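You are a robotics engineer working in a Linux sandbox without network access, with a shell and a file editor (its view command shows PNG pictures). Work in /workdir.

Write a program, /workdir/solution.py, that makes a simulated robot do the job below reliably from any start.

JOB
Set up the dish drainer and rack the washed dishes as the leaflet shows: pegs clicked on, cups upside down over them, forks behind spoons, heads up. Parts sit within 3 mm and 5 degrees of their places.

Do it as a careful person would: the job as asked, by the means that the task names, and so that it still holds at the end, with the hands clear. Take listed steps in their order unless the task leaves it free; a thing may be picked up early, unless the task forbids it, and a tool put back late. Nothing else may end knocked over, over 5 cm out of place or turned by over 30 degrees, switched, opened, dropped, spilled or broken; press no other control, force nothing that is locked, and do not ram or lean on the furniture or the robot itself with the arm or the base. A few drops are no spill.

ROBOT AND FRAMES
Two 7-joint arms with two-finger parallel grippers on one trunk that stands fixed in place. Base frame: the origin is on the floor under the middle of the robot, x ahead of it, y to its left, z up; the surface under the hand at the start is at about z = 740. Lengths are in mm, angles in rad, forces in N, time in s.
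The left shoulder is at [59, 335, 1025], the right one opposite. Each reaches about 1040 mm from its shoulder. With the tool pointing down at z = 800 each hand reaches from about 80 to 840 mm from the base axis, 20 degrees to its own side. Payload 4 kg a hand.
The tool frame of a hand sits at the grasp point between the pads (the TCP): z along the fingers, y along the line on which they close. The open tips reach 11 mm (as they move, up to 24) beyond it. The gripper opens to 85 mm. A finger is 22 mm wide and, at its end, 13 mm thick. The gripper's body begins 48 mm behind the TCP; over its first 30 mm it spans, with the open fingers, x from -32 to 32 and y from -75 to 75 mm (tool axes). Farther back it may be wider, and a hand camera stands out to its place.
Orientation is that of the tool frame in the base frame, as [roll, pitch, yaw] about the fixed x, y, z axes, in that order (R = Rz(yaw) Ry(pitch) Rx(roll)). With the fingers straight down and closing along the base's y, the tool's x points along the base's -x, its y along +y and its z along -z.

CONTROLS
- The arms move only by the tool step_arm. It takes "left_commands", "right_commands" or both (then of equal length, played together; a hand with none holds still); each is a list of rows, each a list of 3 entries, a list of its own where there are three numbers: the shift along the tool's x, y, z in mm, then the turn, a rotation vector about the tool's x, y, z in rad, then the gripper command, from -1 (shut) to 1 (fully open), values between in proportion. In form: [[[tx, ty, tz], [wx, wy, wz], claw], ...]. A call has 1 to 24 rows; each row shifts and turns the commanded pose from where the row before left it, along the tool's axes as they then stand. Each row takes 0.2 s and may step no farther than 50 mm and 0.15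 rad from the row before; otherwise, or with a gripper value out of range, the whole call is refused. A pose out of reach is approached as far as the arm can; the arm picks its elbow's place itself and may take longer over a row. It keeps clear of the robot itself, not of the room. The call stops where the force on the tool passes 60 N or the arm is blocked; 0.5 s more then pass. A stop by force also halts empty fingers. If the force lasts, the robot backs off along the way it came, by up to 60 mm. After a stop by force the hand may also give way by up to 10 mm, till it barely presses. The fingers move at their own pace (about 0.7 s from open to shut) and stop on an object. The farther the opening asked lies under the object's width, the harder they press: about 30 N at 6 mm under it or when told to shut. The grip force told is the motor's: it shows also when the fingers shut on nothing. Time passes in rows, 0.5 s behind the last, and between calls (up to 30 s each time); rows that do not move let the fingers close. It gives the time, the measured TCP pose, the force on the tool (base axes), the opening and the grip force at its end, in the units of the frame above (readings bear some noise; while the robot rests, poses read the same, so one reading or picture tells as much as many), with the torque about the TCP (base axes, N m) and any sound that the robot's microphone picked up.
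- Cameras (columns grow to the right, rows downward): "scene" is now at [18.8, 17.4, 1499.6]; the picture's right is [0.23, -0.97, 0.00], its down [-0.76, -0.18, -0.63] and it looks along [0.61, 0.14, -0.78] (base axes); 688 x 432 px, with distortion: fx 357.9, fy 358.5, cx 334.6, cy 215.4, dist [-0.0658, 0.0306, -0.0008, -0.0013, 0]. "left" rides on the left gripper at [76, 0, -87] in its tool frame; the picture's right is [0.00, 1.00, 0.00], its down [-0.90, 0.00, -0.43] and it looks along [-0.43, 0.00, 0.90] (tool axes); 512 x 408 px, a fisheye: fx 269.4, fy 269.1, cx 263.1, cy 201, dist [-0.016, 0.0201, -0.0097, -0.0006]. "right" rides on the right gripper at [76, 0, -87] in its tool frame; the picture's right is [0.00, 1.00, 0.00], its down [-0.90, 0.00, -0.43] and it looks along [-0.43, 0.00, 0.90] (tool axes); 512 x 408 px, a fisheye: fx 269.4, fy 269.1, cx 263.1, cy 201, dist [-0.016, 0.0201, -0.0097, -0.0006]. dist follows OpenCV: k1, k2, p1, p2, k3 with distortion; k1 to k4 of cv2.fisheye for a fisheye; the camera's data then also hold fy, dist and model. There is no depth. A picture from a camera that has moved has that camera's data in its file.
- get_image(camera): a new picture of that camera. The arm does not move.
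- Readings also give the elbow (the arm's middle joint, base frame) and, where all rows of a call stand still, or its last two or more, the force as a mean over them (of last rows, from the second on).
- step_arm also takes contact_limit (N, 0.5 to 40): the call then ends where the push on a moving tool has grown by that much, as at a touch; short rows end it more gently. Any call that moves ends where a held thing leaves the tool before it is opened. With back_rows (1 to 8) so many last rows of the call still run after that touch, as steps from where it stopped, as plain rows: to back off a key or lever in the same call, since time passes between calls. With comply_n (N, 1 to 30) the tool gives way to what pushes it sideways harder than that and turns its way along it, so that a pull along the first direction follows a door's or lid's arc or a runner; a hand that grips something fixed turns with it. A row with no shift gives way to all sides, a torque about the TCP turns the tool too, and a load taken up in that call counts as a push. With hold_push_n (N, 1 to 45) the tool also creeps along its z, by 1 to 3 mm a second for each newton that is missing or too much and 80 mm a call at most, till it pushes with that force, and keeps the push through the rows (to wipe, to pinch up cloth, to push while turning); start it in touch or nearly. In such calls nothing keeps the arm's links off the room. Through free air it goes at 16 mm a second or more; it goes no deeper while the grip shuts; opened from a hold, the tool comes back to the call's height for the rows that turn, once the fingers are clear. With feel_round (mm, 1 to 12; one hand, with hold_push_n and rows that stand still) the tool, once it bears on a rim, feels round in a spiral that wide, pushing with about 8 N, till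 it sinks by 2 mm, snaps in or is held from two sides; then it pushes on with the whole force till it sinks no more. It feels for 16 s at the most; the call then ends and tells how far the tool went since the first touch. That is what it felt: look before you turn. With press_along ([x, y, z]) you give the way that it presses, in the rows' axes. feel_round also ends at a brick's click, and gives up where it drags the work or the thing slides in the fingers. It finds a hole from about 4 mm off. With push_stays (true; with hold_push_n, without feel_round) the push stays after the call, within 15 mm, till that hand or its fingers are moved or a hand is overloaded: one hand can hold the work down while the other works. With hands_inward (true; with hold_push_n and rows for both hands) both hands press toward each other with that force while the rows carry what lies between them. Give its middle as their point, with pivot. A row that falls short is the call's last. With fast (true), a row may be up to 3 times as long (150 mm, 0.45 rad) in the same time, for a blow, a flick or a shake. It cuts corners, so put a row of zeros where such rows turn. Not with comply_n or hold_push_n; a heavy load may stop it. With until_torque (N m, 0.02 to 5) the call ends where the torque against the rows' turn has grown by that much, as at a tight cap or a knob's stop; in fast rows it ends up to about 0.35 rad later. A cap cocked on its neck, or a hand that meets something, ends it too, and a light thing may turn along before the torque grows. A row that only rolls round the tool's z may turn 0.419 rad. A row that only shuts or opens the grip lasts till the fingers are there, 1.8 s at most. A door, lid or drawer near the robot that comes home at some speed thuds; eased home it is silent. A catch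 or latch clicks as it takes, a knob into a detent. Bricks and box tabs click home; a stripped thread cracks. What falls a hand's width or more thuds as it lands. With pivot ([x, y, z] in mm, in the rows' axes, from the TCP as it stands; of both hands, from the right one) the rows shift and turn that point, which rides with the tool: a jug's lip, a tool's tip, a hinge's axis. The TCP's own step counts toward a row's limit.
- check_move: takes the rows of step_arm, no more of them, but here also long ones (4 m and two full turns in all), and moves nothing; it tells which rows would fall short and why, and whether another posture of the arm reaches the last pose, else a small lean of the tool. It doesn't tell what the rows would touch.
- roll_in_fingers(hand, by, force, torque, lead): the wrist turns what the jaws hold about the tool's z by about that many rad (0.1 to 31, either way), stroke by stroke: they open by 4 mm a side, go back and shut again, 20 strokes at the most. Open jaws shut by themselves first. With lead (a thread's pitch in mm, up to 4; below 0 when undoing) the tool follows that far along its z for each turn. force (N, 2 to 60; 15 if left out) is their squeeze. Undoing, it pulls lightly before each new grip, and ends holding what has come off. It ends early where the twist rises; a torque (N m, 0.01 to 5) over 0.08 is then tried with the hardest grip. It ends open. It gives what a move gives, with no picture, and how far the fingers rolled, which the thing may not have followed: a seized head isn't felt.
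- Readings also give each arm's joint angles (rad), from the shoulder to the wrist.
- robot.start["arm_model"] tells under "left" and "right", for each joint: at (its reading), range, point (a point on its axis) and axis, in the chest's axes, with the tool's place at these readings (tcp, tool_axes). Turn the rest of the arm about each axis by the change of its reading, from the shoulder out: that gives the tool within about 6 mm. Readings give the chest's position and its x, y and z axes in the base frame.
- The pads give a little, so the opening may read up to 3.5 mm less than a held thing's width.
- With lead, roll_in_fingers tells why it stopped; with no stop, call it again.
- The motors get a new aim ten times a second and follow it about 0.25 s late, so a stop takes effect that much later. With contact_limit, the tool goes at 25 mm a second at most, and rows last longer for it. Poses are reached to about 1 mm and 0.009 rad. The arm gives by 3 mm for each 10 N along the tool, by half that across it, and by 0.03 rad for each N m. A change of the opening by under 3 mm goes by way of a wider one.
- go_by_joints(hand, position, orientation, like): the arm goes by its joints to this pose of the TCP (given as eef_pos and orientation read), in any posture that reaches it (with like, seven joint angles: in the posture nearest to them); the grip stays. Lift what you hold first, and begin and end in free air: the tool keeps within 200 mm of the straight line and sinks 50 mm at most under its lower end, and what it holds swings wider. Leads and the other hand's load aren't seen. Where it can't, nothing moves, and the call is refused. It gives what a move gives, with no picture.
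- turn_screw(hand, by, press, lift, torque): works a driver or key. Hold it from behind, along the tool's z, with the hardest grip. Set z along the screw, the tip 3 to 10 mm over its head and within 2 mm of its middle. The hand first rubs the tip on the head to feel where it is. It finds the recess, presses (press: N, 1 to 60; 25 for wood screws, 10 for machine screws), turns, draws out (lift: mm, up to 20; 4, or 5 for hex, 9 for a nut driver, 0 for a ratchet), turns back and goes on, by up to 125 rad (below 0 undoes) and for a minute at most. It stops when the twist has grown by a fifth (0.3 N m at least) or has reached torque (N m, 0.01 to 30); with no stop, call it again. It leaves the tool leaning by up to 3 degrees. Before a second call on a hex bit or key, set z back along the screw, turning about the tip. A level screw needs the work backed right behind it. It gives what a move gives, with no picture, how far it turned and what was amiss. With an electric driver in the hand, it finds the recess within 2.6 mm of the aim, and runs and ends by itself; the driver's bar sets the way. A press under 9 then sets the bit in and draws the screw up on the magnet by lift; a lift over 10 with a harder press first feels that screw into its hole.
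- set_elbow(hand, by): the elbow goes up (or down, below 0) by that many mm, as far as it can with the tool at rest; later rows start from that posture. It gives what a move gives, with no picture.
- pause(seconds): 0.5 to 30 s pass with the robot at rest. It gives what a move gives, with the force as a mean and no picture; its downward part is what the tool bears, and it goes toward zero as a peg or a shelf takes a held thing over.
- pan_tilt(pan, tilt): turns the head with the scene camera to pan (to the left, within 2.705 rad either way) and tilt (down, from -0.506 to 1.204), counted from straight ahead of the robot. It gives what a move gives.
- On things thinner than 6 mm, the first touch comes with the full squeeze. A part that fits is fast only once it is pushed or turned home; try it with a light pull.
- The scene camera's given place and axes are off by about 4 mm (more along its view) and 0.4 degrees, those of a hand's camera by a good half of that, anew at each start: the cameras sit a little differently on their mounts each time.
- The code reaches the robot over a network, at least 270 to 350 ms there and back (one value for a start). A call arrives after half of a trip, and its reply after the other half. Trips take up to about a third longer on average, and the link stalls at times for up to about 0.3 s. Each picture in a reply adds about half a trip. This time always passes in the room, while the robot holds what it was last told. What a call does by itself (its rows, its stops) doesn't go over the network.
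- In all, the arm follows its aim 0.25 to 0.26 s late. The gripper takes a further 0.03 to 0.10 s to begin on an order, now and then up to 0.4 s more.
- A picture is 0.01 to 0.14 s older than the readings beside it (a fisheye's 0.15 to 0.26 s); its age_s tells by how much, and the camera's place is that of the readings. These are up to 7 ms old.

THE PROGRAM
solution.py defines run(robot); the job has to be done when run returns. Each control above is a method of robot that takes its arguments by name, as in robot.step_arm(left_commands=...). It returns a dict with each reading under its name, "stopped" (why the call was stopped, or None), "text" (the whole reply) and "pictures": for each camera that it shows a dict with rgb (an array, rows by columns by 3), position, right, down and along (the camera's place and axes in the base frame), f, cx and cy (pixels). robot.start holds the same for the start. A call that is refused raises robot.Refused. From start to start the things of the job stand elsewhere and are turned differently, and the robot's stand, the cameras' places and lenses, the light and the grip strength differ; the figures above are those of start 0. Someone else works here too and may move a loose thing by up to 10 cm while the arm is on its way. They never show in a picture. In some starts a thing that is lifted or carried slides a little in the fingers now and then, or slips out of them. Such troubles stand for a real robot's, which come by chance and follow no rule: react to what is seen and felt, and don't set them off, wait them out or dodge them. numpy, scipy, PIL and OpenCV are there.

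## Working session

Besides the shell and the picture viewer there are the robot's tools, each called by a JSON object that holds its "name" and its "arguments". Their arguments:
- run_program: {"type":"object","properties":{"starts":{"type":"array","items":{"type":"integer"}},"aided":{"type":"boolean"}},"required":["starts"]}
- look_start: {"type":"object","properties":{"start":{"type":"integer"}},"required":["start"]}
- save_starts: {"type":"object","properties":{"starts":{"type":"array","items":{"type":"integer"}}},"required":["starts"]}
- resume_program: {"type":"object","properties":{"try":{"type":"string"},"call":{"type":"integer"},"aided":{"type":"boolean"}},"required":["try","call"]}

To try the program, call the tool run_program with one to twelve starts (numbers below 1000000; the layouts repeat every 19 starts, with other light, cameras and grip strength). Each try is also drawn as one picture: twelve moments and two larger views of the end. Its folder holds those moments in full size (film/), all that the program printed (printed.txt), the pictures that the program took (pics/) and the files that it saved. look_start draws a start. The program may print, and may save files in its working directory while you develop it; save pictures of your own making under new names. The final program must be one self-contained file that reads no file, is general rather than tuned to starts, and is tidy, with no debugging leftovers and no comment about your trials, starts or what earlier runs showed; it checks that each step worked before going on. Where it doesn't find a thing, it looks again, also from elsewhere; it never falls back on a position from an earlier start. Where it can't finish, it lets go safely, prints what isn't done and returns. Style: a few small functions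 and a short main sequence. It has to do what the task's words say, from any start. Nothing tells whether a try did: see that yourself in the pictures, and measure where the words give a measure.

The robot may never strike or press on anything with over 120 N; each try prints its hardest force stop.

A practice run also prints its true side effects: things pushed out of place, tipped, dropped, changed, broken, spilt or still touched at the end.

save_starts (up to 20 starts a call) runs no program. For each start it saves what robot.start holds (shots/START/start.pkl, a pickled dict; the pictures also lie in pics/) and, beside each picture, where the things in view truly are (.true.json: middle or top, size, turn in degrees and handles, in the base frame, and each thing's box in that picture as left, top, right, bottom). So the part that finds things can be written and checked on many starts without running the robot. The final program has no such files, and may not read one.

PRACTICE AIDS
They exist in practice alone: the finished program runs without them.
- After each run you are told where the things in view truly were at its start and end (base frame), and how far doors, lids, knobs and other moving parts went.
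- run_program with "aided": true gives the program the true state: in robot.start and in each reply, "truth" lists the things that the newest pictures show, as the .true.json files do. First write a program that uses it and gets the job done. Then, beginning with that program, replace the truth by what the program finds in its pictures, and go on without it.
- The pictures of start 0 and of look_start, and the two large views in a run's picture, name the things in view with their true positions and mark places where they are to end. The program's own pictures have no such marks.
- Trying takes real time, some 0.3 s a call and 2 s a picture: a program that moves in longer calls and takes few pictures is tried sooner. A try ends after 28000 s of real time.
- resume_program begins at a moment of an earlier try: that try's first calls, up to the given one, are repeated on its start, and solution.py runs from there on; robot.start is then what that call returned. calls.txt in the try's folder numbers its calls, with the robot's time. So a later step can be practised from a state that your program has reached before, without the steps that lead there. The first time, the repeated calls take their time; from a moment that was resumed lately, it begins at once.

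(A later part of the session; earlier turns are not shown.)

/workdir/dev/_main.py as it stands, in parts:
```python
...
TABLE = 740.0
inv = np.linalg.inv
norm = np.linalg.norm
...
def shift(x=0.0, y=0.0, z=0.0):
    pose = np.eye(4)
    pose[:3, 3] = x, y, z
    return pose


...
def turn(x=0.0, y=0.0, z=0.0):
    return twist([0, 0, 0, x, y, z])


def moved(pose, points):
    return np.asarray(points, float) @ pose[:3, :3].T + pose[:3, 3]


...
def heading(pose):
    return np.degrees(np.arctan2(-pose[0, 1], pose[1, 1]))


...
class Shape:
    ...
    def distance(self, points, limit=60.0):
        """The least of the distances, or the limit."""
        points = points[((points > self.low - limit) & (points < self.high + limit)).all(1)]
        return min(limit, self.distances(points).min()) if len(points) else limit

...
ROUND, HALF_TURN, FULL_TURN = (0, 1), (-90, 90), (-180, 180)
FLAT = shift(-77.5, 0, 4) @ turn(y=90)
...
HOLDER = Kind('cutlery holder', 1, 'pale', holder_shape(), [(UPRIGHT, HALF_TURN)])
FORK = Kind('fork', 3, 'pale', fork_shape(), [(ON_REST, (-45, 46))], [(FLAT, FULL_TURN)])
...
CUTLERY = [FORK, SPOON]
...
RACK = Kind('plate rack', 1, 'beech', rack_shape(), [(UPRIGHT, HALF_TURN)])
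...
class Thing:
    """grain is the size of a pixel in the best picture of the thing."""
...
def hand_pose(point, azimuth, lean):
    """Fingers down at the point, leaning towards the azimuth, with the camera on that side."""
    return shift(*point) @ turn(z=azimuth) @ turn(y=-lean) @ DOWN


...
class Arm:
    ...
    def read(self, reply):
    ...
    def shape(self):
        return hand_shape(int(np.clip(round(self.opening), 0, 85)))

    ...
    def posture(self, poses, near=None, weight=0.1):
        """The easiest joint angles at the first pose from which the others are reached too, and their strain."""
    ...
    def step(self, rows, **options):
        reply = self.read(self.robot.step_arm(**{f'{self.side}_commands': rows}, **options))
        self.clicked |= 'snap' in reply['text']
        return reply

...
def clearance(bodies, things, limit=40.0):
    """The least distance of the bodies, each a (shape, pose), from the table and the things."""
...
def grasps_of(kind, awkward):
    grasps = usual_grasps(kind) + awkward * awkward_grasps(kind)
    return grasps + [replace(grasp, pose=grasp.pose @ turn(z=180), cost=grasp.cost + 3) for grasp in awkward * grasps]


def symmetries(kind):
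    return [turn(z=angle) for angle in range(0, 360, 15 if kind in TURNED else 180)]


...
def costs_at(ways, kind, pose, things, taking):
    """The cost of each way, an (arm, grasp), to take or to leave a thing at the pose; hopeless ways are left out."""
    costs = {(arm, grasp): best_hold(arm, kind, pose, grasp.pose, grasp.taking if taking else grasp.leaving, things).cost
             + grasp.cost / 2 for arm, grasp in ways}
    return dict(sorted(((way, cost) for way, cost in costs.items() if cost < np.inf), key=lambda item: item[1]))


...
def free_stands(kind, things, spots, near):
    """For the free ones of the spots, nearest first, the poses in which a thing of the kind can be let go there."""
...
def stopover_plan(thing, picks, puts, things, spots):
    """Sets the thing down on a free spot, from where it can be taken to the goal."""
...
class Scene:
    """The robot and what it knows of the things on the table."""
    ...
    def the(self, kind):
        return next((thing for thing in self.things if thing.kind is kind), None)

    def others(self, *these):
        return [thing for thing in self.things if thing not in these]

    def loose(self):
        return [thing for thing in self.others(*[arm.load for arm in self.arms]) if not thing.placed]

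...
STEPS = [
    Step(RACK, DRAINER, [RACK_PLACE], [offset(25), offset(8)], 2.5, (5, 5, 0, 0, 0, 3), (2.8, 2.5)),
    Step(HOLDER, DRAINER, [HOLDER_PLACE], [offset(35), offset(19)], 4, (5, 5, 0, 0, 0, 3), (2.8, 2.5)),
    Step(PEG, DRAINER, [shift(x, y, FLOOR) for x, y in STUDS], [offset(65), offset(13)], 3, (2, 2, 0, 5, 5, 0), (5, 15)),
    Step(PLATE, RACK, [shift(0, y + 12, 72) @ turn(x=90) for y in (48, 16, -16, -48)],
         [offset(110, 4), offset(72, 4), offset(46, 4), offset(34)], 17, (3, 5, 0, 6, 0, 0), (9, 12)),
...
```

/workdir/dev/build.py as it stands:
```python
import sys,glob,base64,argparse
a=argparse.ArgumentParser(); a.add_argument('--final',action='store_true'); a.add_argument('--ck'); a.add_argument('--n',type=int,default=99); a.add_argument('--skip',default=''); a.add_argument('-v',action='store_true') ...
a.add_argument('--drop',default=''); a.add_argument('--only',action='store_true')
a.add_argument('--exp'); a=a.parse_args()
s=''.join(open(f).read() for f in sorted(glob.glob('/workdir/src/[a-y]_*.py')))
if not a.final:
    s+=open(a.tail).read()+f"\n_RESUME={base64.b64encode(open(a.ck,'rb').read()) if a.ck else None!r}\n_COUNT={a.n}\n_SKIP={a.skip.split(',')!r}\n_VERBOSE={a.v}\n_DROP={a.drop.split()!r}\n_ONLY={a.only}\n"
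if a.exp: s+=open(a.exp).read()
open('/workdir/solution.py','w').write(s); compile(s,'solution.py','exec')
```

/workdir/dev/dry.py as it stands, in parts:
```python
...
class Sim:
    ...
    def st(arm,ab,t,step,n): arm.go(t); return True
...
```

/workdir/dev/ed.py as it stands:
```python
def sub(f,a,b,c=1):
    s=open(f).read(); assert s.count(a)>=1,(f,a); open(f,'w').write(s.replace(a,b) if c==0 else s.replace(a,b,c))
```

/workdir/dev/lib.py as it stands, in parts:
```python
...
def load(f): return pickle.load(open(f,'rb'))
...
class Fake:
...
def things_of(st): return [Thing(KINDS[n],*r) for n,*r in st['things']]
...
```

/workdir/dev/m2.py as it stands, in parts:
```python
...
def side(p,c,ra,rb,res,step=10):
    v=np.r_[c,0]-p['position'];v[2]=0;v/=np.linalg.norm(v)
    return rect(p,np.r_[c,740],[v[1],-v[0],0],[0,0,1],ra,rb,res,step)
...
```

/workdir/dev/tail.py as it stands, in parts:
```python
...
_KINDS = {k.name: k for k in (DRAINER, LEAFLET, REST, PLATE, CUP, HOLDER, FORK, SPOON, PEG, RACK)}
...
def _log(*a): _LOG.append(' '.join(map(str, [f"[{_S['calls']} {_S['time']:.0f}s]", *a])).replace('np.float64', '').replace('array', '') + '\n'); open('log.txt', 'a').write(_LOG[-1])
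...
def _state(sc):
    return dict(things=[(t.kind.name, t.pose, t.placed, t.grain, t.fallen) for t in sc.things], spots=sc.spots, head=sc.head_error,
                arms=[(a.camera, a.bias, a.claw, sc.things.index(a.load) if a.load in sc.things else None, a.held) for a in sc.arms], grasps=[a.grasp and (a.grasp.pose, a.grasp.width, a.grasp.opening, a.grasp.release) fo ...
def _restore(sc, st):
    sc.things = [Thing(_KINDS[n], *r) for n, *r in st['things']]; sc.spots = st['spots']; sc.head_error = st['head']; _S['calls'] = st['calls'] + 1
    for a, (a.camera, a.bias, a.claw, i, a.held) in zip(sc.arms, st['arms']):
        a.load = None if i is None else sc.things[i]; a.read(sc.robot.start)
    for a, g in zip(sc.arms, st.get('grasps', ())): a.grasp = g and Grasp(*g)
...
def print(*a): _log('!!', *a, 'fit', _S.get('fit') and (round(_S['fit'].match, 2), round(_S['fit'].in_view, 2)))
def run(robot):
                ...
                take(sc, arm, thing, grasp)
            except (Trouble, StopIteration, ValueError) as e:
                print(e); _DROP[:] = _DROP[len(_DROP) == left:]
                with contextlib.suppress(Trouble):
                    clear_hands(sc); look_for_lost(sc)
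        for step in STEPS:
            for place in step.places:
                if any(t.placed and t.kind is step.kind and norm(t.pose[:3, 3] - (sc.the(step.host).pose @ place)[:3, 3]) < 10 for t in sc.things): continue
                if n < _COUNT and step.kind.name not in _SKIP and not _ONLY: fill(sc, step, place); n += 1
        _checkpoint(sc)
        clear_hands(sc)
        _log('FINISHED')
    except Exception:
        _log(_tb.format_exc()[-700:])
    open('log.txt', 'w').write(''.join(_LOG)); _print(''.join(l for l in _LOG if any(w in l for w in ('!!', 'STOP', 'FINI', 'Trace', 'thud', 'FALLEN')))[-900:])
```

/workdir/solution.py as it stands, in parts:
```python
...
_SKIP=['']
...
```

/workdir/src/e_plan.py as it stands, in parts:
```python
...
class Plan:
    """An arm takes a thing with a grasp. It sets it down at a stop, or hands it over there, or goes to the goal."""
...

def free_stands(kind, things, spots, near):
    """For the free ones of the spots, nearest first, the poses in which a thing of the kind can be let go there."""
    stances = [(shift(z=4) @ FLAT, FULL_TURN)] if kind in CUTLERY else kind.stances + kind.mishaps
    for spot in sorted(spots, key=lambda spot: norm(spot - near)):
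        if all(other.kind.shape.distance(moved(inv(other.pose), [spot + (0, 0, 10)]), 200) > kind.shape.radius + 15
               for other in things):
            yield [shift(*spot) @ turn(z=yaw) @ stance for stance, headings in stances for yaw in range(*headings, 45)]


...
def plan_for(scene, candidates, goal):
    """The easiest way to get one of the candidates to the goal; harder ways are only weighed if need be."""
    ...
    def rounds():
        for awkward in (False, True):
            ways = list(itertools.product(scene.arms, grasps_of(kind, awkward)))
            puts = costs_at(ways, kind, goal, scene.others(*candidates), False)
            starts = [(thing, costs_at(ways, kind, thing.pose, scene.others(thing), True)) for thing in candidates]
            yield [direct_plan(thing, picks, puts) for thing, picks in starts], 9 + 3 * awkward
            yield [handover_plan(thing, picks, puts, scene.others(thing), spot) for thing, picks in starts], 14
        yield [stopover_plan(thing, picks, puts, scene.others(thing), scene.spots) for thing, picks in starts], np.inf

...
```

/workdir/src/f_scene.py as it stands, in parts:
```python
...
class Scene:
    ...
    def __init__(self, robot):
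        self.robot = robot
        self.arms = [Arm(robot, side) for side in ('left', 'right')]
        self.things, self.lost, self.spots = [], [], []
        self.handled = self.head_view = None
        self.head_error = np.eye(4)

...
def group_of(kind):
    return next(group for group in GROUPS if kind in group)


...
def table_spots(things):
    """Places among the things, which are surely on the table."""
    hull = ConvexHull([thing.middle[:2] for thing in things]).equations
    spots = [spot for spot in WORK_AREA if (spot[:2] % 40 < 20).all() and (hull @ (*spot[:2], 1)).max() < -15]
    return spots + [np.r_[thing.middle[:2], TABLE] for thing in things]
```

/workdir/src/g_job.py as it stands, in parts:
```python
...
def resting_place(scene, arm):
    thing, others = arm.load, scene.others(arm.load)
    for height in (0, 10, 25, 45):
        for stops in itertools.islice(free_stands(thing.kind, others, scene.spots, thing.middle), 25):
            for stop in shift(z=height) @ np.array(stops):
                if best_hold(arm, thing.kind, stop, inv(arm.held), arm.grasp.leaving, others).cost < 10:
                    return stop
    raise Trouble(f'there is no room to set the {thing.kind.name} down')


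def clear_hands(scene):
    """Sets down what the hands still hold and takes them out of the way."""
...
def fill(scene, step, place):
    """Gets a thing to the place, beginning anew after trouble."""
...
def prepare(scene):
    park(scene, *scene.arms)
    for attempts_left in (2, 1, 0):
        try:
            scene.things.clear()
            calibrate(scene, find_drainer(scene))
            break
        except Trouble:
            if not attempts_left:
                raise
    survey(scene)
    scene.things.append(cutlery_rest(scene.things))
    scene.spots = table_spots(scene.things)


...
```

View /workdir/out/a.png

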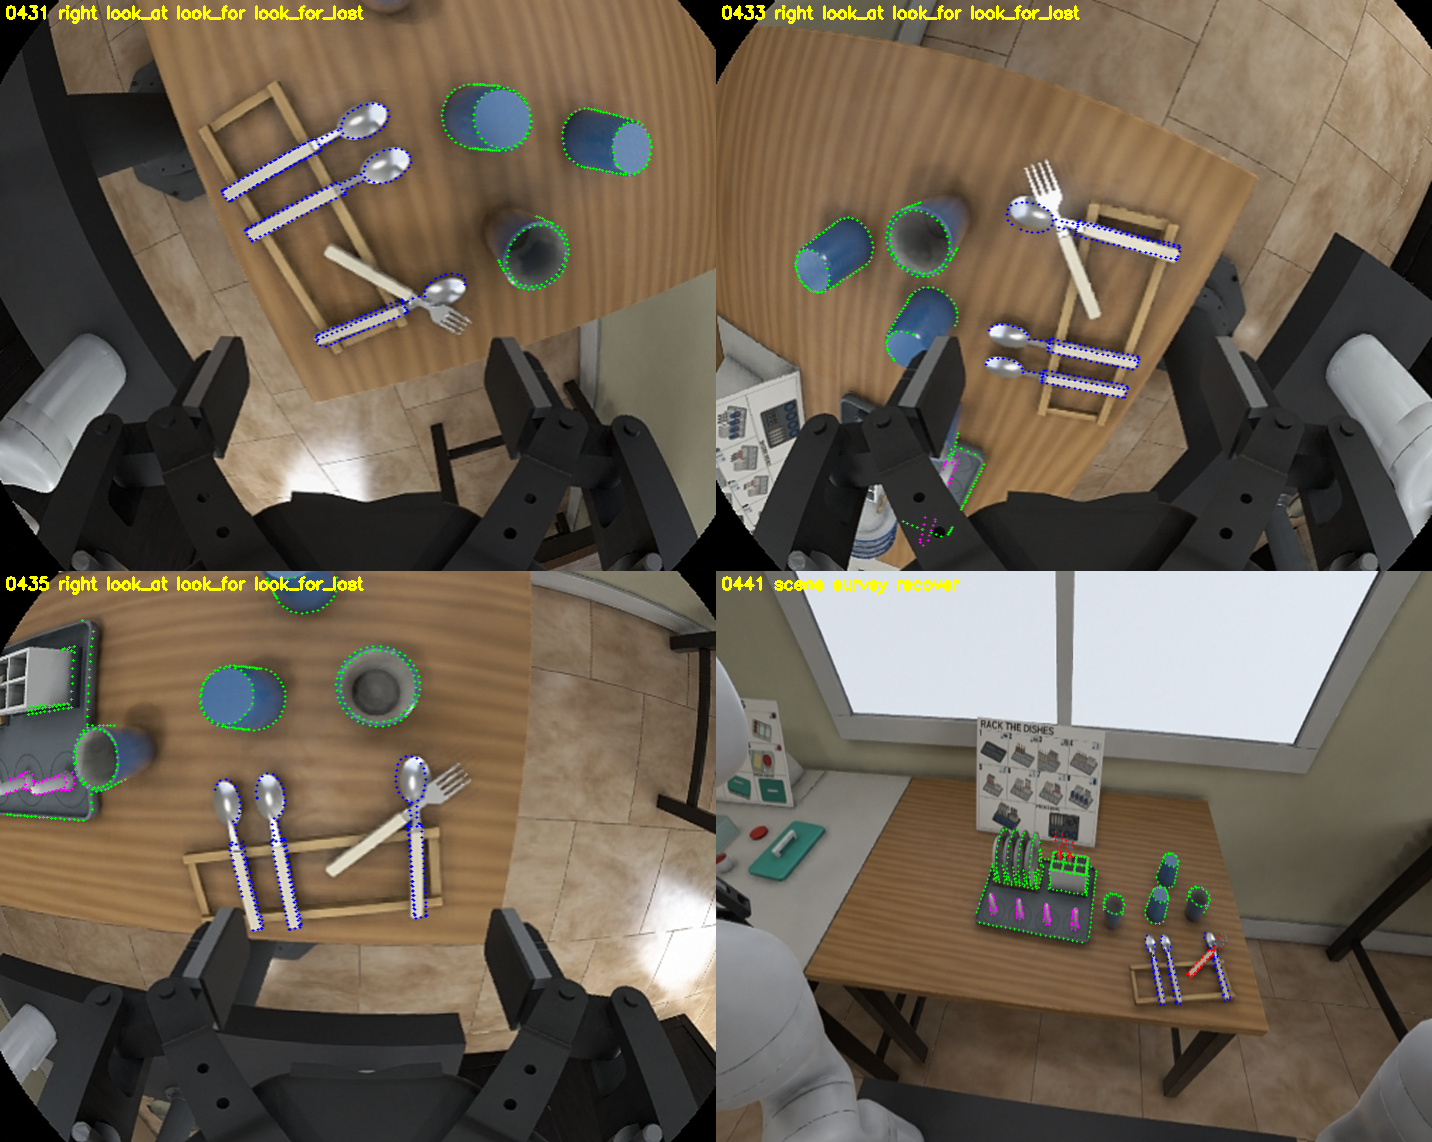

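```bash
cd /workdir && cat dev/dry.py | head -60; cat > dev/pl.py <<'E'
from lib import *
import _main
def scene_of(f,start=0):
    d=load(f); st=d.get('state',d)
    sc=Scene(Fake(start)); sc.things=things_of(st); sc.spots=st['spots']
    for a,(a.camera,a.bias,a.claw,i,a.held) in zip(sc.arms,st['arms']):
        a.pose=hand_pose((200,560*a.outward,TABLE+340),45*a.outward,0); a.joints=a.posture([a.pose])[0]
    return sc
def gi(k,g): return next(i for i,h in enumerate(grasps_of(k,True)) if h is g or np.allclose(h.pose,g.pose))
def explain(sc,thing,goal):
    kind=thing.kind
    ways=list(itertools.product(sc.arms,grasps_of(kind,True)))
    puts=costs_at(ways,kind,goal,sc.others(thing),False); picks=costs_at(ways,kind,thing.pose,sc.others(thing),True)
    print('puts',[(a.side[0],gi(kind,g),round(c,1)) for (a,g),c in puts.items()])
    print('picks',[(a.side[0],gi(kind,g),round(c,1)) for (a,g),c in picks.items()])
    return picks,puts
if __name__=='__main__':
    sc=scene_of('runs/030_start4/p0441.pkl',4)
    t=next(t for t in sc.loose() if t.kind is FORK); print(t.pose)
    for o in sc.others(t): 
        if norm(o.middle-t.middle)<150: print(o.kind.name,o.middle,heading(o.pose),o.kind.shape.distance(moved(inv(o.pose)@t.pose,FORK.shape.skin)))
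    goal=sc.the(HOLDER).pose@STEPS[4].places[2]
    picks,puts=explain(sc,t,goal)
    for i,g in enumerate(grasps_of(FORK,True)[:12]):
        for s in symmetries(FORK):
            tool=t.pose@s@g.pose
            if tool[2,2]<0: print(i,[(o.kind.name[:7],round(clearance([(g.taking,tool)],[o]),1)) for o in sc.others(t) if norm(o.middle-t.middle)<150], round(sc.arms[1].posture([tool])[1],1))
E
python dev/pl.py
```

```text
"""Kinematic dry run: python dev/dry.py 0 1 2 ..."""
from lib import *
import _main as M, traceback, os
V=os.environ.get('V')
def layout(i):
    f=f'out/layout{i}.pkl'
    if os.path.exists(f): return [Thing(KINDS[n],p,pl) for n,p,pl in load(f)]
    T=[]; st=load(f'shots/{i}/start.pkl'); cut=[]
    for t in truth(i):
        x,y,z=t['centre']; n=t['name']; b=shift(x,y,TABLE)
        if n=='dish drainer': T.insert(0,Thing(DRAINER,b@turn(z=(t['yaw']+180)%180-90),True))
        elif n=='plate rack': T.append(Thing(RACK,b@turn(z=t['yaw']+90)))
        elif n=='cutlery holder': T.append(Thing(HOLDER,b@turn(z=t['yaw']+90)))
        elif n=='small plate': T.append(Thing(PLATE,b))
        elif n=='juice cup': T.append(Thing(CUP,b@CUP.stances[t['tilt']>90][0]))
        elif n in('fork','spoon'): cut.append(Thing(KINDS[n],b@turn(z=t['yaw']-90)@ON_REST))
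    cut.sort(key=lambda t:-t.middle[1])
    if len(cut)==5: cut.append(Thing(SPOON,shift(*cut[4].middle-cut[3].middle)@cut[4].pose))
    T+=cut; p=Picture(st['pictures']['scene'],camera_pose(st['pictures']['scene']))
    T.append(Thing(LEAFLET,find_leaflet(p,T[0]).pose,True))
    find_things(p,[[PEG]],T)
    pickle.dump([(t.kind.name,t.pose,t.placed) for t in T],open(f,'wb')); return T
class Sim:
    class Refused(Exception): pass
    def __init__(s,i):
        s.start=load(f'shots/{i}/start.pkl'); s.r={k:v for k,v in s.start.items() if k!='pictures'}; s.r.update(stopped=None,text='snap'); s.t=0; s.low=99; s.cross=0
    def set(s,a,pose,j):
        s.r[a.side+'_eef_pos']=pose[:3,3]; s.r[a.side+'_orientation']=Rotation.from_matrix(pose[:3,:3]).as_euler('xyz'); s.r[a.side+'_joint angles']=j
    def step_arm(s,**k):
        a=s.sc.arms['right_commands' in k]; pose=a.pose; j=a.joints
        for t,w,c in k[a.side+'_commands']:
            s.t+=.2
            if any(t) or any(w):
                new=pose@twist([*t,*np.degrees(w)]); J,_=a.postures(new)
                ok=((J>JOINT_LOW-[1,0,1,0,1,0,1])&(J<JOINT_HIGH+[1,0,1,0,1,0,1])).all(1)
                d=np.where(ok,np.abs((J-j+np.pi)%(2*np.pi)-np.pi).sum(1),99)
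                if d.min()>2.5: print('   fell short',a.side,new[:3,3],d.min(),j); break
                pose,j=new,J[d.argmin()]
        s.set(a,pose,j); s.r[a.side+'_opening']=(c+1)*42.5 if c>-1 else s.width; s.t+=1; return dict(s.r)
    def go_by_joints(s,hand,position,orientation,like):
        a=s.sc.arms[hand=='right']; pose=shift(*position); pose[:3,:3]=Rotation.from_euler('xyz',orientation).as_matrix()
        s.t+=np.abs(np.array(like)-a.joints).max()/.3+1; s.cross+=like[5]*a.joints[5]<0; s.set(a,pose,np.array(like)); return dict(s.r)
def patch():
    M.Arm.look=lambda s:None
    M.follow_stud=M.inspect=M.drainer_has_moved=M.Scene.head_picture=lambda *a,**k:None
    M.follow_drainer=lambda *a:True
    M.recover=lambda sc:setattr(sc.handled,'pose',STOP[0])
    def cl(sc,arm,p):
        if arm.load.kind is PLATE and not getattr(arm.load,'tilted',0):
            side=np.sign(arm.held[1,2]); f=shift(z=18); arm.held=f@turn(x=11*side)@inv(f)@arm.held; arm.load.tilted=1; arm.load.pose=arm.pose@arm.held
    M.check_load=cl
    def cp(sc,a,t,st,pl): t.pose=sc.the(st.host).pose@pl; return 0
    M.check_place=cp
    co=M.close_on
    def c2(arm,t,g,tg): arm.robot.width=g.width; t.tilted=0; co(arm,t,g,tg)
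    M.close_on=c2
    def st(arm,ab,t,step,n): arm.go(t); return True
    M.seat=st
    pf=M.plan_for
    def p2(*a):
[[   0.      0.76    0.65  423.65]
 [  -0.      0.65   -0.76 -284.56]
 [  -1.      0.      0.    758.  ]
 [   0.      0.      0.      1.  ]]
cup [ 588.05 -324.36  776.  ] -3.415266722723668e-11 44.24287919675895
spoon [ 456.85 -363.5   758.  ] 7.706166646023371 -0.5999999985763211
spoon [ 439.49 -239.36  758.  ] 6.891078633355279 34.147869779556935
cutlery rest [ 411.52 -263.64  747.  ] 7.8038656373023505 1.7763568394002505e-15
puts [('l', 0, np.float64(3.9)), ('r', 0, np.float64(4.0)), ('r', 2, np.float64(4.2)), ('l', 2, np.float64(4.3)), ('l', 12, np.float64(4.4)), ('r', 12, np.float64(4.6)), ('l', 4, np.float64(4.9)), ('r', 4, np.float64(5.0)), ('l', 7, np.float64(5.1)), ('r', 7, np.float64(5.1)), ('l', 1, np.float64(5.5)), ('r', 1, np.float64(5.6)), ('l', 19, np.float64(5.7)), ('r', 3, np.float64(5.8)), ('l', 3, np.float64(5.8)), ('l', 13, np.float64(5.9)), ('r', 19, np.float64(5.9)), ('r', 13, np.float64(6.1)), ('l', 5, np.float64(6.4)), ('l', 6, np.float64(6.4)), ('r', 6, np.float64(6.5)), ('r', 5, np.float64(6.5)), ('l', 15, np.float64(7.2)), ('r', 15, np.float64(7.4))]
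picks [('r', 11, np.float64(5.2)), ('r', 10, np.float64(5.4)), ('r', 23, np.float64(6.7)), ('r', 22, np.float64(6.9)), ('r', 9, np.float64(7.8)), ('r', 21, np.float64(9.3))]
0 [('cup', np.float64(10.8)), ('spoon', np.float64(-4.0)), ('spoon', np.float64(11.9)), ('cutlery', np.float64(0.3))] 0.6
1 [('cup', np.float64(10.6)), ('spoon', np.float64(-1.4)), ('spoon', np.float64(14.9)), ('cutlery', np.float64(2.0))] 0.6
2 [('cup', np.float64(11.1)), ('spoon', np.float64(-3.8)), ('spoon', np.float64(12.7)), ('cutlery', np.float64(0.8))] 0.6
3 [('cup', np.float64(10.9)), ('spoon', np.float64(-1.5)), ('spoon', np.float64(15.7)), ('cutlery', np.float64(2.3))] 0.6
4 [('cup', np.float64(13.7)), ('spoon', np.float64(-3.7)), ('spoon', np.float64(13.7)), ('cutlery', np.float64(1.4))] 0.6
5 [('cup', np.float64(14.6)), ('spoon', np.float64(-1.6)), ('spoon', np.float64(16.7)), ('cutlery', np.float64(3.3))] 0.6
6 [('cup', np.float64(15.7)), ('spoon', np.float64(-2.8)), ('spoon', np.float64(15.7)), ('cutlery', np.float64(3.4))] 0.6
7 [('cup', np.float64(10.6)), ('spoon', np.float64(-1.6)), ('spoon', np.float64(15.0)), ('cutlery', np.float64(3.4))] 0.6
8 [('cup', np.float64(16.0)), ('spoon', np.float64(-2.4)), ('spoon', np.float64(16.0)), ('cutlery', np.float64(2.2))] 0.6
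9 [('cup', np.float64(16.0)), ('spoon', np.float64(0.5)), ('spoon', np.float64(16.0)), ('cutlery', np.float64(2.0))] 0.6
10 [('cup', np.float64(16.0)), ('spoon', np.float64(16.0)), ('spoon', np.float64(16.0)), ('cutlery', np.float64(2.0))] 0.6
11 [('cup', np.float64(16.0)), ('spoon', np.float64(16.0)), ('spoon', np.float64(16.0)), ('cutlery', np.float64(2.2))] 0.6
```

```bash
cd /workdir && cat > /tmp/t.py <<'E'
import sys; sys.path.insert(0,'dev')
from pl import *
sc=scene_of('runs/030_start4/p0441.pkl',4)
t=next(t for t in sc.loose() if t.kind is FORK)
goal=sc.the(HOLDER).pose@STEPS[4].places[2]
picks,puts=explain(sc,t,goal); things=sc.others(t); kind=FORK
print(len(sc.spots))
for stops in itertools.islice(free_stands(kind, things, sc.spots, (t.middle + (1040, 0, 1480)) / 3), 30):
    r=[]
    for stop in stops:
        leave = costs_at(list(picks)[:4], kind, stop, things, False)
        take = costs_at(list(puts)[:6], kind, stop, things, True)
        r.append((len(leave),len(take)))
    print(moved(stops[0],FORK.shape.middle),r)
t0=time.time(); p=stopover_plan(t,picks,puts,things,sc.spots); print(p.cost,time.time()-t0)
E
python /tmp/t.py | tail -33
```

```text
puts [('l', 0, np.float64(3.9)), ('r', 0, np.float64(4.0)), ('r', 2, np.float64(4.2)), ('l', 2, np.float64(4.3)), ('l', 12, np.float64(4.4)), ('r', 12, np.float64(4.6)), ('l', 4, np.float64(4.9)), ('r', 4, np.float64(5.0)), ('l', 7, np.float64(5.1)), ('r', 7, np.float64(5.1)), ('l', 1, np.float64(5.5)), ('r', 1, np.float64(5.6)), ('l', 19, np.float64(5.7)), ('r', 3, np.float64(5.8)), ('l', 3, np.float64(5.8)), ('l', 13, np.float64(5.9)), ('r', 19, np.float64(5.9)), ('r', 13, np.float64(6.1)), ('l', 5, np.float64(6.4)), ('l', 6, np.float64(6.4)), ('r', 6, np.float64(6.5)), ('r', 5, np.float64(6.5)), ('l', 15,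 np.float64(7.2)), ('r', 15, np.float64(7.4))]
picks [('r', 11, np.float64(5.2)), ('r', 10, np.float64(5.4)), ('r', 23, np.float64(6.7)), ('r', 22, np.float64(6.9)), ('r', 9, np.float64(7.8)), ('r', 21, np.float64(9.3))]
206
[490. 480. 748.] [(0, 3), (0, 3), (0, 3), (0, 3), (0, 3), (0, 3), (0, 3), (0, 3)]
[530. 480. 748.] [(0, 3), (0, 3), (0, 3), (0, 3), (0, 3), (0, 3), (0, 3), (0, 3)]
[570. 480. 748.] [(0, 3), (0, 3), (0, 3), (0, 3), (0, 3), (0, 3), (0, 3), (0, 3)]
[610. 480. 748.] [(0, 3), (0, 3), (0, 3), (0, 3), (0, 1), (0, 3), (0, 3), (0, 3)]
[650. 480. 748.] [(0, 3), (0, 3), (0, 3), (0, 3), (0, 0), (0, 0), (0, 3), (0, 3)]
[690. 480. 748.] [(0, 3), (0, 3), (0, 3), (0, 0), (0, 0), (0, 0), (0, 3), (0, 3)]
[490. 520. 748.] [(0, 3), (0, 3), (0, 3), (0, 3), (0, 3), (0, 3), (0, 3), (0, 3)]
[530. 520. 748.] [(0, 3), (0, 3), (0, 3), (0, 3), (0, 3), (0, 3), (0, 3), (0, 3)]
[570. 520. 748.] [(0, 3), (0, 3), (0, 3), (0, 3), (0, 3), (0, 3), (0, 3), (0, 3)]
[610. 520. 748.] [(0, 3), (0, 3), (0, 3), (0, 3), (0, 1), (0, 1), (0, 3), (0, 3)]
[650. 520. 748.] [(0, 3), (0, 3), (0, 3), (0, 3), (0, 0), (0, 0), (0, 3), (0, 3)]
[490. 560. 748.] [(0, 3), (0, 3), (0, 3), (0, 3), (0, 3), (0, 3), (0, 3), (0, 3)]
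[530. 560. 748.] [(0, 3), (0, 3), (0, 3), (0, 3), (0, 3), (0, 3), (0, 3), (0, 3)]
[570. 560. 748.] [(0, 3), (0, 3), (0, 3), (0, 3), (0, 3), (0, 3), (0, 3), (0, 3)]
[610. 560. 748.] [(0, 3), (0, 3), (0, 3), (0, 3), (0, 0), (0, 0), (0, 3), (0, 3)]
[650. 560. 748.] [(0, 3), (0, 3), (0, 3), (0, 3), (0, 0), (0, 0), (0, 3), (0, 3)]
[469.31 604.53 748.  ] [(0, 3), (0, 3), (0, 3), (0, 3), (0, 3), (0, 3), (0, 3), (0, 3)]
[655.64 596.28 748.  ] [(0, 3), (0, 3), (0, 3), (0, 1), (0, 0), (0, 0), (0, 1), (0, 3)]
inf 0.09262800216674805
```

```bash
cd /workdir && python - <<'E'
import sys; sys.path.insert(0,'dev')
from ed import sub
s=open('src/e_plan.py').read()
a=s.index('def free_stands'); b=s.index('        for stop in stops:\n            leave')
s=s[:a]+'''def free_stands(scene, thing, near):
    """Free poses to let the thing go in, spot by spot: where its like stood at first, then on the table near a point."""
    kind, others = thing.kind, scene.others(thing)
    stances = [(shift(z=4) @ FLAT, FULL_TURN)] if kind in CUTLERY else kind.stances + kind.mishaps
    homes = ([home.pose] for home in sorted(scene.homes, key=lambda home: norm(home.middle - near))
             if home.kind in group_of(kind))
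    spots = ([shift(*spot) @ turn(z=yaw) @ stance for stance, headings in stances for yaw in range(*headings, 45)]
             for spot in sorted(scene.spots, key=lambda spot: norm(spot - near)))
    for poses in itertools.chain(homes, spots):
        if free := [pose for pose in poses if clearance([(kind.shape, shift(z=17) @ pose)], others, 17) > 15]:
            yield free


def stopover_plan(scene, thing, picks, puts):
    """Sets the thing down on a free spot, from where it can be taken to the goal."""
    best, kind, things = Plan(), thing.kind, scene.others(thing)
    for stops in itertools.islice(free_stands(scene, thing, (thing.middle + (1040, 0, 1480)) / 3), 40 if picks else 0):
'''+s[b:]
open('src/e_plan.py','w').write(s)
sub('src/e_plan.py','stopover_plan(thing, picks, puts, scene.others(thing), scene.spots)','stopover_plan(scene, thing, picks, puts)')
sub('src/g_job.py','free_stands(thing.kind, others, scene.spots, thing.middle), 25','free_stands(scene, thing, thing.middle), 40')
sub('src/g_job.py','    scene.spots = table_spots(scene.things)\n','    scene.spots, scene.homes = table_spots(scene.things), [replace(thing) for thing in scene.loose()]\n')
sub('src/f_scene.py','self.things, self.lost, self.spots = [], [], []','self.things, self.lost, self.spots, self.homes = [], [], [], []')
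sub('dev/tail.py','spots=sc.spots, head','spots=sc.spots, homes=[(t.kind.name, t.pose) for t in sc.homes], head')
sub('dev/tail.py',"sc.spots = st['spots'];","sc.spots = st['spots']; sc.homes = [Thing(_KINDS[n], p) for n, p in st['homes']];")
sub('dev/tail.py',"""                if n < _COUNT and step.kind.name not in _SKIP and not _ONLY: fill(sc, step, place); n += 1
""","""                if n < _COUNT and step.kind.name not in _SKIP and not _ONLY:
                    n += 1
                    try: fill(sc, step, place)
                    except Trouble as e:
                        _log('!! FAILED', e)
                        if step.kind in (RACK, HOLDER): _SKIP.extend(s.kind.name for s in STEPS if s.host is step.kind)
                        with contextlib.suppress(Trouble): clear_hands(sc)
""")
sub('dev/build.py',"if not a.final:\n","""import pickle,os
if a.ck:
    st=pickle.load(open(a.ck,'rb')); st=st.get('state',st)
    if 'homes' not in st: st['homes']=[t[:2] for t in pickle.load(open(sorted(glob.glob(os.path.dirname(a.ck)+'/ck*'))[0],'rb'))['things'] if not t[2]]
    a.ck='/tmp/ck.pkl'; pickle.dump(st,open(a.ck,'wb'))
if not a.final:
""")
sub('dev/pl.py',"sc.spots=st['spots']\n","sc.spots=st['spots']; sc.homes=[t for t in things_of(load(sorted(glob.glob(f.rsplit('/',1)[0]+'/ck*'))[0])) if not t.placed]\n")
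E
cat > /tmp/t.py <<'E'
import sys; sys.path.insert(0,'dev')
from pl import *
sc=scene_of('runs/030_start4/p0441.pkl',4)
t=next(t for t in sc.loose() if t.kind is FORK)
goal=sc.the(HOLDER).pose@STEPS[4].places[2]
for k in range(2):
    t0=time.time(); p=plan_for(sc,[t],goal); print(p.cost,gi(FORK,p.grasp),moved(p.stop,FORK.shape.middle),heading(p.stop),time.time()-t0); sc.homes=[]
E
python /tmp/t.py; grep -n "_RNG\b" dev/tail.py | head -3; python dev/build.py --ck runs/030_start4/p0441.pkl --n 3; sed -n 435,442p runs/030_start4/calls.txt | cut -c1-150
```

```text
18.884515338879467 10 [ 427.87 -155.79  758.  ] 8.111668543976696 3.25009822845459
19.274066002065872 11 [410. -80. 748.] -0.0 3.801555871963501
76:_RNG = np.random.default_rng(int(_time.time()))
81:        to = (sc.things[0].middle - thing.middle)[:2]; to = to / norm(to) * _RNG.uniform(0, 70)
84:        a, tilt = _RNG.uniform(0, 6.3), _RNG.uniform(0, 1) * {CUP: 60, HOLDER: 45}.get(thing.kind, 25)
435 1059.3 s get_image
436 1082.3 s step_arm
437 1083.4 s step_arm
438 1084.8 s step_arm
439 1090.0 s go_by_joints
440 1091.1 s step_arm
441 1091.5 s get_image
442 1101.5 s step_arm
```

{"name": "run_program", "arguments": {"starts": [10,11,12,13,14,15]}}

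```text
start 10: the program ran to its end; ended at 3811 s after 798 calls; force stops 0; side effects: dr rack on the floor; picture: runs/031_start10/film.png
truly, at the start (base frame, mm): dish drainer middle [654.0, 9.0, 752.0], turned -91.0 degrees; plate rack middle [449.0, 114.0, 778.0], turned -89.0 degrees; small plate middle [543.0, 353.0, 752.0], turned 9.0 degrees; small plate middle [555.0, 510.0, 752.0], turned -3.0 degrees; small plate middle [782.0, 310.0, 752.0], turned 151.0 degrees; small plate middle [730.0, 517.0, 752.0], turned -91.0 degrees; juice cup middle [685.0, -218.0, 776.0], turned -100.0 degrees; juice cup middle [641.0, -316.0, 776.0], turned -107.0 degrees; juice cup middle [633.0, -428.0, 776.0], turned -84.0 degrees; juice cup middle [726.0, -413.0, 776.0], turned -75.0 degrees; cutlery holder middle [929.0, -369.0, 779.0], turned 94.0 degrees; fork middle [511.0, -251.0, 758.0], turned 85.0 degrees; fork middle [501.0, -376.0, 758.0], turned 85.0 degrees; fork middle [498.0, -418.0, 758.0], turned 85.0 degrees; spoon middle [508.0, -292.0, 758.0], turned 85.0 degrees; spoon middle [505.0, -334.0, 758.0], turned 85.0 degrees
truly, at the end (base frame, mm): dish drainer middle [655.0, 9.0, 752.0], turned -91.0 degrees; small plate middle [543.0, 353.0, 752.0], turned 9.0 degrees; small plate middle [555.0, 510.0, 752.0], turned -3.0 degrees; small plate middle [782.0, 310.0, 752.0], turned 151.0 degrees; small plate middle [730.0, 517.0, 752.0], turned -91.0 degrees; juice cup middle [587.0, -31.0, 784.0], turned -52.0 degrees; juice cup middle [586.0, -108.0, 784.0], turned -77.0 degrees; juice cup middle [633.0, -428.0, 776.0], turned -84.0 degrees; juice cup middle [682.0, -454.0, 766.0], turned -30.0 degrees; cutlery holder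 middle [824.0, -341.0, 769.0], turned 113.0 degrees; fork middle [511.0, -251.0, 758.0], turned 85.0 degrees; fork middle [501.0, -376.0, 758.0], turned 85.0 degrees; fork middle [498.0, -418.0, 758.0], turned 85.0 degrees; spoon middle [508.0, -292.0, 758.0], turned 85.0 degrees; spoon middle [505.0, -334.0, 758.0], turned 85.0 degrees; spoon middle [495.0, -460.0, 758.0], turned 85.0 degrees
[356 2015s] !! FAILED a plate rack could not be put in its place
[478 2672s] !! FAILED a cutlery holder could not be put in its place
[797 3811s] FINISHED

start 11: the program ran to its end; ended at 4528 s after 1282 calls; force stops 0; side effects: dr peg2 on the floor; picture: runs/031_start11/film.png
truly, at the start (base frame, mm): dish drainer middle [661.0, 14.0, 752.0], turned -99.0 degrees; plate rack middle [455.0, 120.0, 778.0], turned -90.0 degrees; small plate middle [473.0, 308.0, 752.0], turned -84.0 degrees; small plate middle [529.0, 526.0, 752.0], turned 166.0 degrees; small plate middle [733.0, 281.0, 752.0], turned -91.0 degrees; small plate middle [727.0, 490.0, 752.0], turned -132.0 degrees; juice cup middle [707.0, -223.0, 776.0], turned -68.0 degrees; juice cup middle [645.0, -315.0, 776.0], turned -92.0 degrees; juice cup middle [638.0, -410.0, 776.0], turned -87.0 degrees; juice cup middle [788.0, -397.0, 776.0], turned -100.0 degrees; cutlery holder middle [864.0, -280.0, 779.0], turned 88.0 degrees; fork middle [480.0, -228.0, 758.0], turned 95.0 degrees; fork middle [491.0, -353.0, 758.0], turned 95.0 degrees; fork middle [495.0, -395.0, 758.0], turned 95.0 degrees; spoon middle [484.0, -269.0, 758.0], turned 95.0 degrees; spoon middle [488.0, -311.0, 758.0], turned 95.0 degrees
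truly, at the end (base frame, mm): dish drainer middle [663.0, 15.0, 752.0], turned -100.0 degrees; plate rack middle [721.0, 79.0, 786.0], turned -99.0 degrees; small plate middle [729.0, 127.0, 820.0], turned -15.0 degrees; small plate middle [529.0, 526.0, 752.0], turned 166.0 degrees; small plate middle [733.0, 281.0, 752.0], turned -91.0 degrees; small plate middle [727.0, 490.0, 752.0], turned -132.0 degrees; juice cup middle [708.0, -221.0, 776.0], turned -70.0 degrees; juice cup middle [578.0, -94.0, 784.0], turned 69.0 degrees; juice cup middle [638.0, -410.0, 776.0], turned -87.0 degrees; juice cup middle [591.0, -14.0, 784.0], turned 10.0 degrees; cutlery holder middle [761.0, -274.0, 769.0], turned 67.0 degrees; fork middle [476.0, -228.0, 758.0], turned 95.0 degrees; fork middle [491.0, -353.0, 758.0], turned 95.0 degrees; fork middle [495.0, -395.0, 758.0], turned 95.0 degrees; spoon middle [484.0, -269.0, 758.0], turned 95.0 degrees; spoon middle [488.0, -311.0, 758.0], turned 95.0 degrees
[347 1308s] !! FAILED a cutlery holder could not be put in its place
[955 3412s] !! FAILED a peg could not be put in its place
[1281 4528s] FINISHED

start 12: the program ran to its end; ended at 2046 s after 724 calls; force stops 0; side effects: none; picture: runs/031_start12/film.png
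truly, at the start (base frame, mm): dish drainer middle [577.0, 18.0, 752.0], turned -83.0 degrees; plate rack middle [391.0, 147.0, 778.0], turned -93.0 degrees; small plate middle [381.0, 344.0, 752.0], turned 48.0 degrees; small plate middle [390.0, 543.0, 752.0], turned -123.0 degrees; small plate middle [584.0, 315.0, 752.0], turned -71.0 degrees; small plate middle [662.0, 493.0, 752.0], turned -104.0 degrees; juice cup middle [536.0, -218.0, 776.0], turned -105.0 degrees; juice cup middle [542.0, -310.0, 776.0], turned -90.0 degrees; juice cup middle [538.0, -432.0, 776.0], turned -99.0 degrees; juice cup middle [624.0, -374.0, 776.0], turned -93.0 degrees; cutlery holder middle [675.0, -274.0, 779.0], turned 95.0 degrees; fork middle [406.0, -209.0, 758.0], turned 91.0 degrees; fork middle [409.0, -335.0, 758.0], turned 91.0 degrees; fork middle [410.0, -377.0, 758.0], turned 91.0 degrees; spoon middle [407.0, -251.0, 758.0], turned 91.0 degrees; spoon middle [408.0, -293.0, 758.0], turned 91.0 degrees
truly, at the end (base frame, mm): dish drainer middle [578.0, 18.0, 752.0], turned -83.0 degrees; plate rack middle [617.0, 97.0, 786.0], turned 97.0 degrees; small plate middle [611.0, 146.0, 820.0], turned 21.0 degrees; small plate middle [390.0, 543.0, 752.0], turned -123.0 degrees; small plate middle [584.0, 315.0, 752.0], turned -71.0 degrees; small plate middle [662.0, 493.0, 752.0], turned -104.0 degrees; juice cup middle [536.0, -218.0, 776.0], turned -105.0 degrees; juice cup middle [517.0, -28.0, 784.0], turned -153.0 degrees; juice cup middle [538.0, -432.0, 776.0], turned -99.0 degrees; juice cup middle [525.0, -109.0, 784.0], turned -19.0 degrees; cutlery holder middle [636.0, -62.0, 787.0], turned 97.0 degrees; fork middle [406.0, -209.0, 758.0],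 turned 92.0 degrees; fork middle [440.0, -255.0, 754.0], turned 105.0 degrees; fork middle [637.0, -29.0, 829.0], turned 97.0 degrees; spoon middle [405.0, -246.0, 758.0], turned 104.0 degrees; spoon middle [408.0, -293.0, 758.0], turned 91.0 degrees
[582 1656s] !! FAILED a spoon could not be put in its place
[723 2046s] FINISHED

start 13: the program ran to its end; ended at 1350 s after 505 calls; force stops 0; side effects: none; picture: runs/031_start13/film.png
truly, at the start (base frame, mm): dish drainer middle [596.0, 81.0, 752.0], turned -95.0 degrees; plate rack middle [398.0, 178.0, 778.0], turned -100.0 degrees; small plate middle [444.0, 349.0, 752.0], turned -99.0 degrees; small plate middle [422.0, 586.0, 752.0], turned 0.0 degrees; small plate middle [645.0, 345.0, 752.0], turned -100.0 degrees; small plate middle [740.0, 523.0, 752.0], turned 111.0 degrees; juice cup middle [633.0, -170.0, 776.0], turned -101.0 degrees; juice cup middle [577.0, -256.0, 776.0], turned -110.0 degrees; juice cup middle [580.0, -359.0, 776.0], turned -98.0 degrees; juice cup middle [728.0, -342.0, 776.0], turned -114.0 degrees; cutlery holder middle [771.0, -214.0, 779.0], turned -95.0 degrees; fork middle [429.0, -199.0, 758.0], turned 96.0 degrees; fork middle [443.0, -324.0, 758.0], turned 96.0 degrees; fork middle [447.0, -366.0, 758.0], turned 96.0 degrees; spoon middle [434.0, -240.0, 758.0], turned 96.0 degrees; spoon middle [438.0, -282.0, 758.0], turned 96.0 degrees
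truly, at the end (base frame, mm): dish drainer middle [596.0, 81.0, 752.0], turned -95.0 degrees; plate rack middle [650.0, 150.0, 786.0], turned -95.0 degrees; small plate middle [444.0, 349.0, 752.0], turned -99.0 degrees; small plate middle [422.0, 586.0, 752.0], turned 0.0 degrees; small plate middle [653.0, 199.0, 820.0], turned -39.0 degrees; small plate middle [740.0, 523.0, 752.0], turned 111.0 degrees; juice cup middle [633.0, -170.0, 776.0], turned -101.0 degrees; juice cup middle [521.0, -33.0, 784.0], turned -101.0 degrees; juice cup middle [527.0, 48.0, 784.0], turned 48.0 degrees; juice cup middle [802.0, -263.0, 766.0], turned 104.0 degrees; cutlery holder middle [754.0, -183.0, 779.0], turned -99.0 degrees; fork middle [429.0, -199.0, 758.0], turned 96.0 degrees; fork middle [443.0, -324.0, 758.0], turned 96.0 degrees; fork middle [447.0, -366.0, 758.0], turned 96.0 degrees; spoon middle [434.0, -240.0, 758.0], turned 96.0 degrees; spoon middle [438.0, -282.0, 758.0], turned 96.0 degrees
[153 487s] !! FAILED a cutlery holder could not be put in its place
[500 1350s] FINISHED

start 14: the program ran to its end; ended at 1528 s after 550 calls; force stops 0; side effects: none; picture: runs/031_start14/film.png
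truly, at the start (base frame, mm): dish drainer middle [679.0, 91.0, 752.0], turned -87.0 degrees; plate rack middle [482.0, 185.0, 778.0], turned -79.0 degrees; small plate middle [479.0, 360.0, 752.0], turned -89.0 degrees; small plate middle [498.0, 554.0, 752.0], turned 15.0 degrees; small plate middle [705.0, 375.0, 752.0], turned -68.0 degrees; small plate middle [681.0, 553.0, 752.0], turned 177.0 degrees; juice cup middle [661.0, -169.0, 776.0], turned -70.0 degrees; juice cup middle [634.0, -274.0, 776.0], turned -104.0 degrees; juice cup middle [636.0, -384.0, 776.0], turned -94.0 degrees; juice cup middle [740.0, -364.0, 776.0], turned -73.0 degrees; cutlery holder middle [836.0, -227.0, 779.0], turned -60.0 degrees; fork middle [498.0, -183.0, 758.0], turned 92.0 degrees; fork middle [504.0, -309.0, 758.0], turned 92.0 degrees; fork middle [506.0, -351.0, 758.0], turned 92.0 degrees; spoon middle [500.0, -225.0, 758.0], turned 92.0 degrees; spoon middle [502.0, -267.0, 758.0], turned 92.0 degrees
truly, at the end (base frame, mm): dish drainer middle [679.0, 91.0, 752.0], turned -87.0 degrees; plate rack middle [722.0, 167.0, 786.0], turned 93.0 degrees; small plate middle [478.0, 358.0, 752.0], turned -89.0 degrees; small plate middle [719.0, 216.0, 820.0], turned -176.0 degrees; small plate middle [705.0, 375.0, 752.0], turned -68.0 degrees; small plate middle [681.0, 553.0, 752.0], turned 177.0 degrees; juice cup middle [617.0, 47.0, 784.0], turned 172.0 degrees; juice cup middle [770.0, -247.0, 766.0], turned 161.0 degrees; juice cup middle [636.0, -384.0, 776.0], turned -94.0 degrees; juice cup middle [617.0, -32.0, 784.0], turned -40.0 degrees; cutlery holder middle [808.0, -338.0, 769.0], turned -58.0 degrees; fork middle [498.0, -183.0, 758.0], turned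 92.0 degrees; fork middle [504.0, -309.0, 758.0], turned 92.0 degrees; fork middle [506.0, -351.0, 758.0], turned 92.0 degrees; spoon middle [500.0, -225.0, 758.0], turned 92.0 degrees; spoon middle [502.0, -267.0, 758.0], turned 92.0 degrees
[148 446s] !! FAILED a cutlery holder could not be put in its place
[548 1528s] FINISHED

start 15: the program ran to its end; ended at 1558 s after 599 calls; force stops 0; side effects: none; picture: runs/031_start15/film.png
truly, at the start (base frame, mm): dish drainer middle [554.0, 28.0, 752.0], turned -89.0 degrees; plate rack middle [359.0, 149.0, 778.0], turned -95.0 degrees; small plate middle [421.0, 323.0, 752.0], turned -82.0 degrees; small plate middle [406.0, 508.0, 752.0], turned -151.0 degrees; small plate middle [598.0, 326.0, 752.0], turned 166.0 degrees; small plate middle [654.0, 526.0, 752.0], turned 88.0 degrees; juice cup middle [559.0, -231.0, 776.0], turned -102.0 degrees; juice cup middle [549.0, -328.0, 776.0], turned -84.0 degrees; juice cup middle [535.0, -425.0, 776.0], turned -85.0 degrees; juice cup middle [676.0, -412.0, 776.0], turned -83.0 degrees; cutlery holder middle [691.0, -285.0, 779.0], turned 20.0 degrees; fork middle [379.0, -219.0, 758.0], turned 91.0 degrees; fork middle [383.0, -345.0, 758.0], turned 91.0 degrees; fork middle [384.0, -387.0, 758.0], turned 91.0 degrees; spoon middle [380.0, -261.0, 758.0], turned 91.0 degrees; spoon middle [381.0, -303.0, 758.0], turned 91.0 degrees
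truly, at the end (base frame, mm): dish drainer middle [554.0, 28.0, 752.0], turned -89.0 degrees; plate rack middle [601.0, 102.0, 786.0], turned 91.0 degrees; small plate middle [421.0, 323.0, 752.0], turned -82.0 degrees; small plate middle [406.0, 508.0, 752.0], turned -151.0 degrees; small plate middle [600.0, 151.0, 821.0], turned -180.0 degrees; small plate middle [654.0, 526.0, 752.0], turned 88.0 degrees; juice cup middle [559.0, -231.0, 776.0], turned -102.0 degrees; juice cup middle [489.0, -13.0, 784.0], turned -49.0 degrees; juice cup middle [535.0, -425.0, 776.0], turned -85.0 degrees; juice cup middle [489.0, -92.0, 784.0], turned -18.0 degrees; cutlery holder middle [603.0, -58.0, 787.0], turned 90.0 degrees; fork middle [379.0, -219.0, 758.0], turned 91.0 degrees; fork middle [434.0, -270.0, 756.0], turned -178.0 degrees; fork middle [616.0, -24.0, 829.0], turned 90.0 degrees; spoon middle [380.0, -259.0, 758.0], turned 97.0 degrees; spoon middle [384.0, -300.0, 758.0], turned 76.0 degrees
[598 1558s] FINISHED
```

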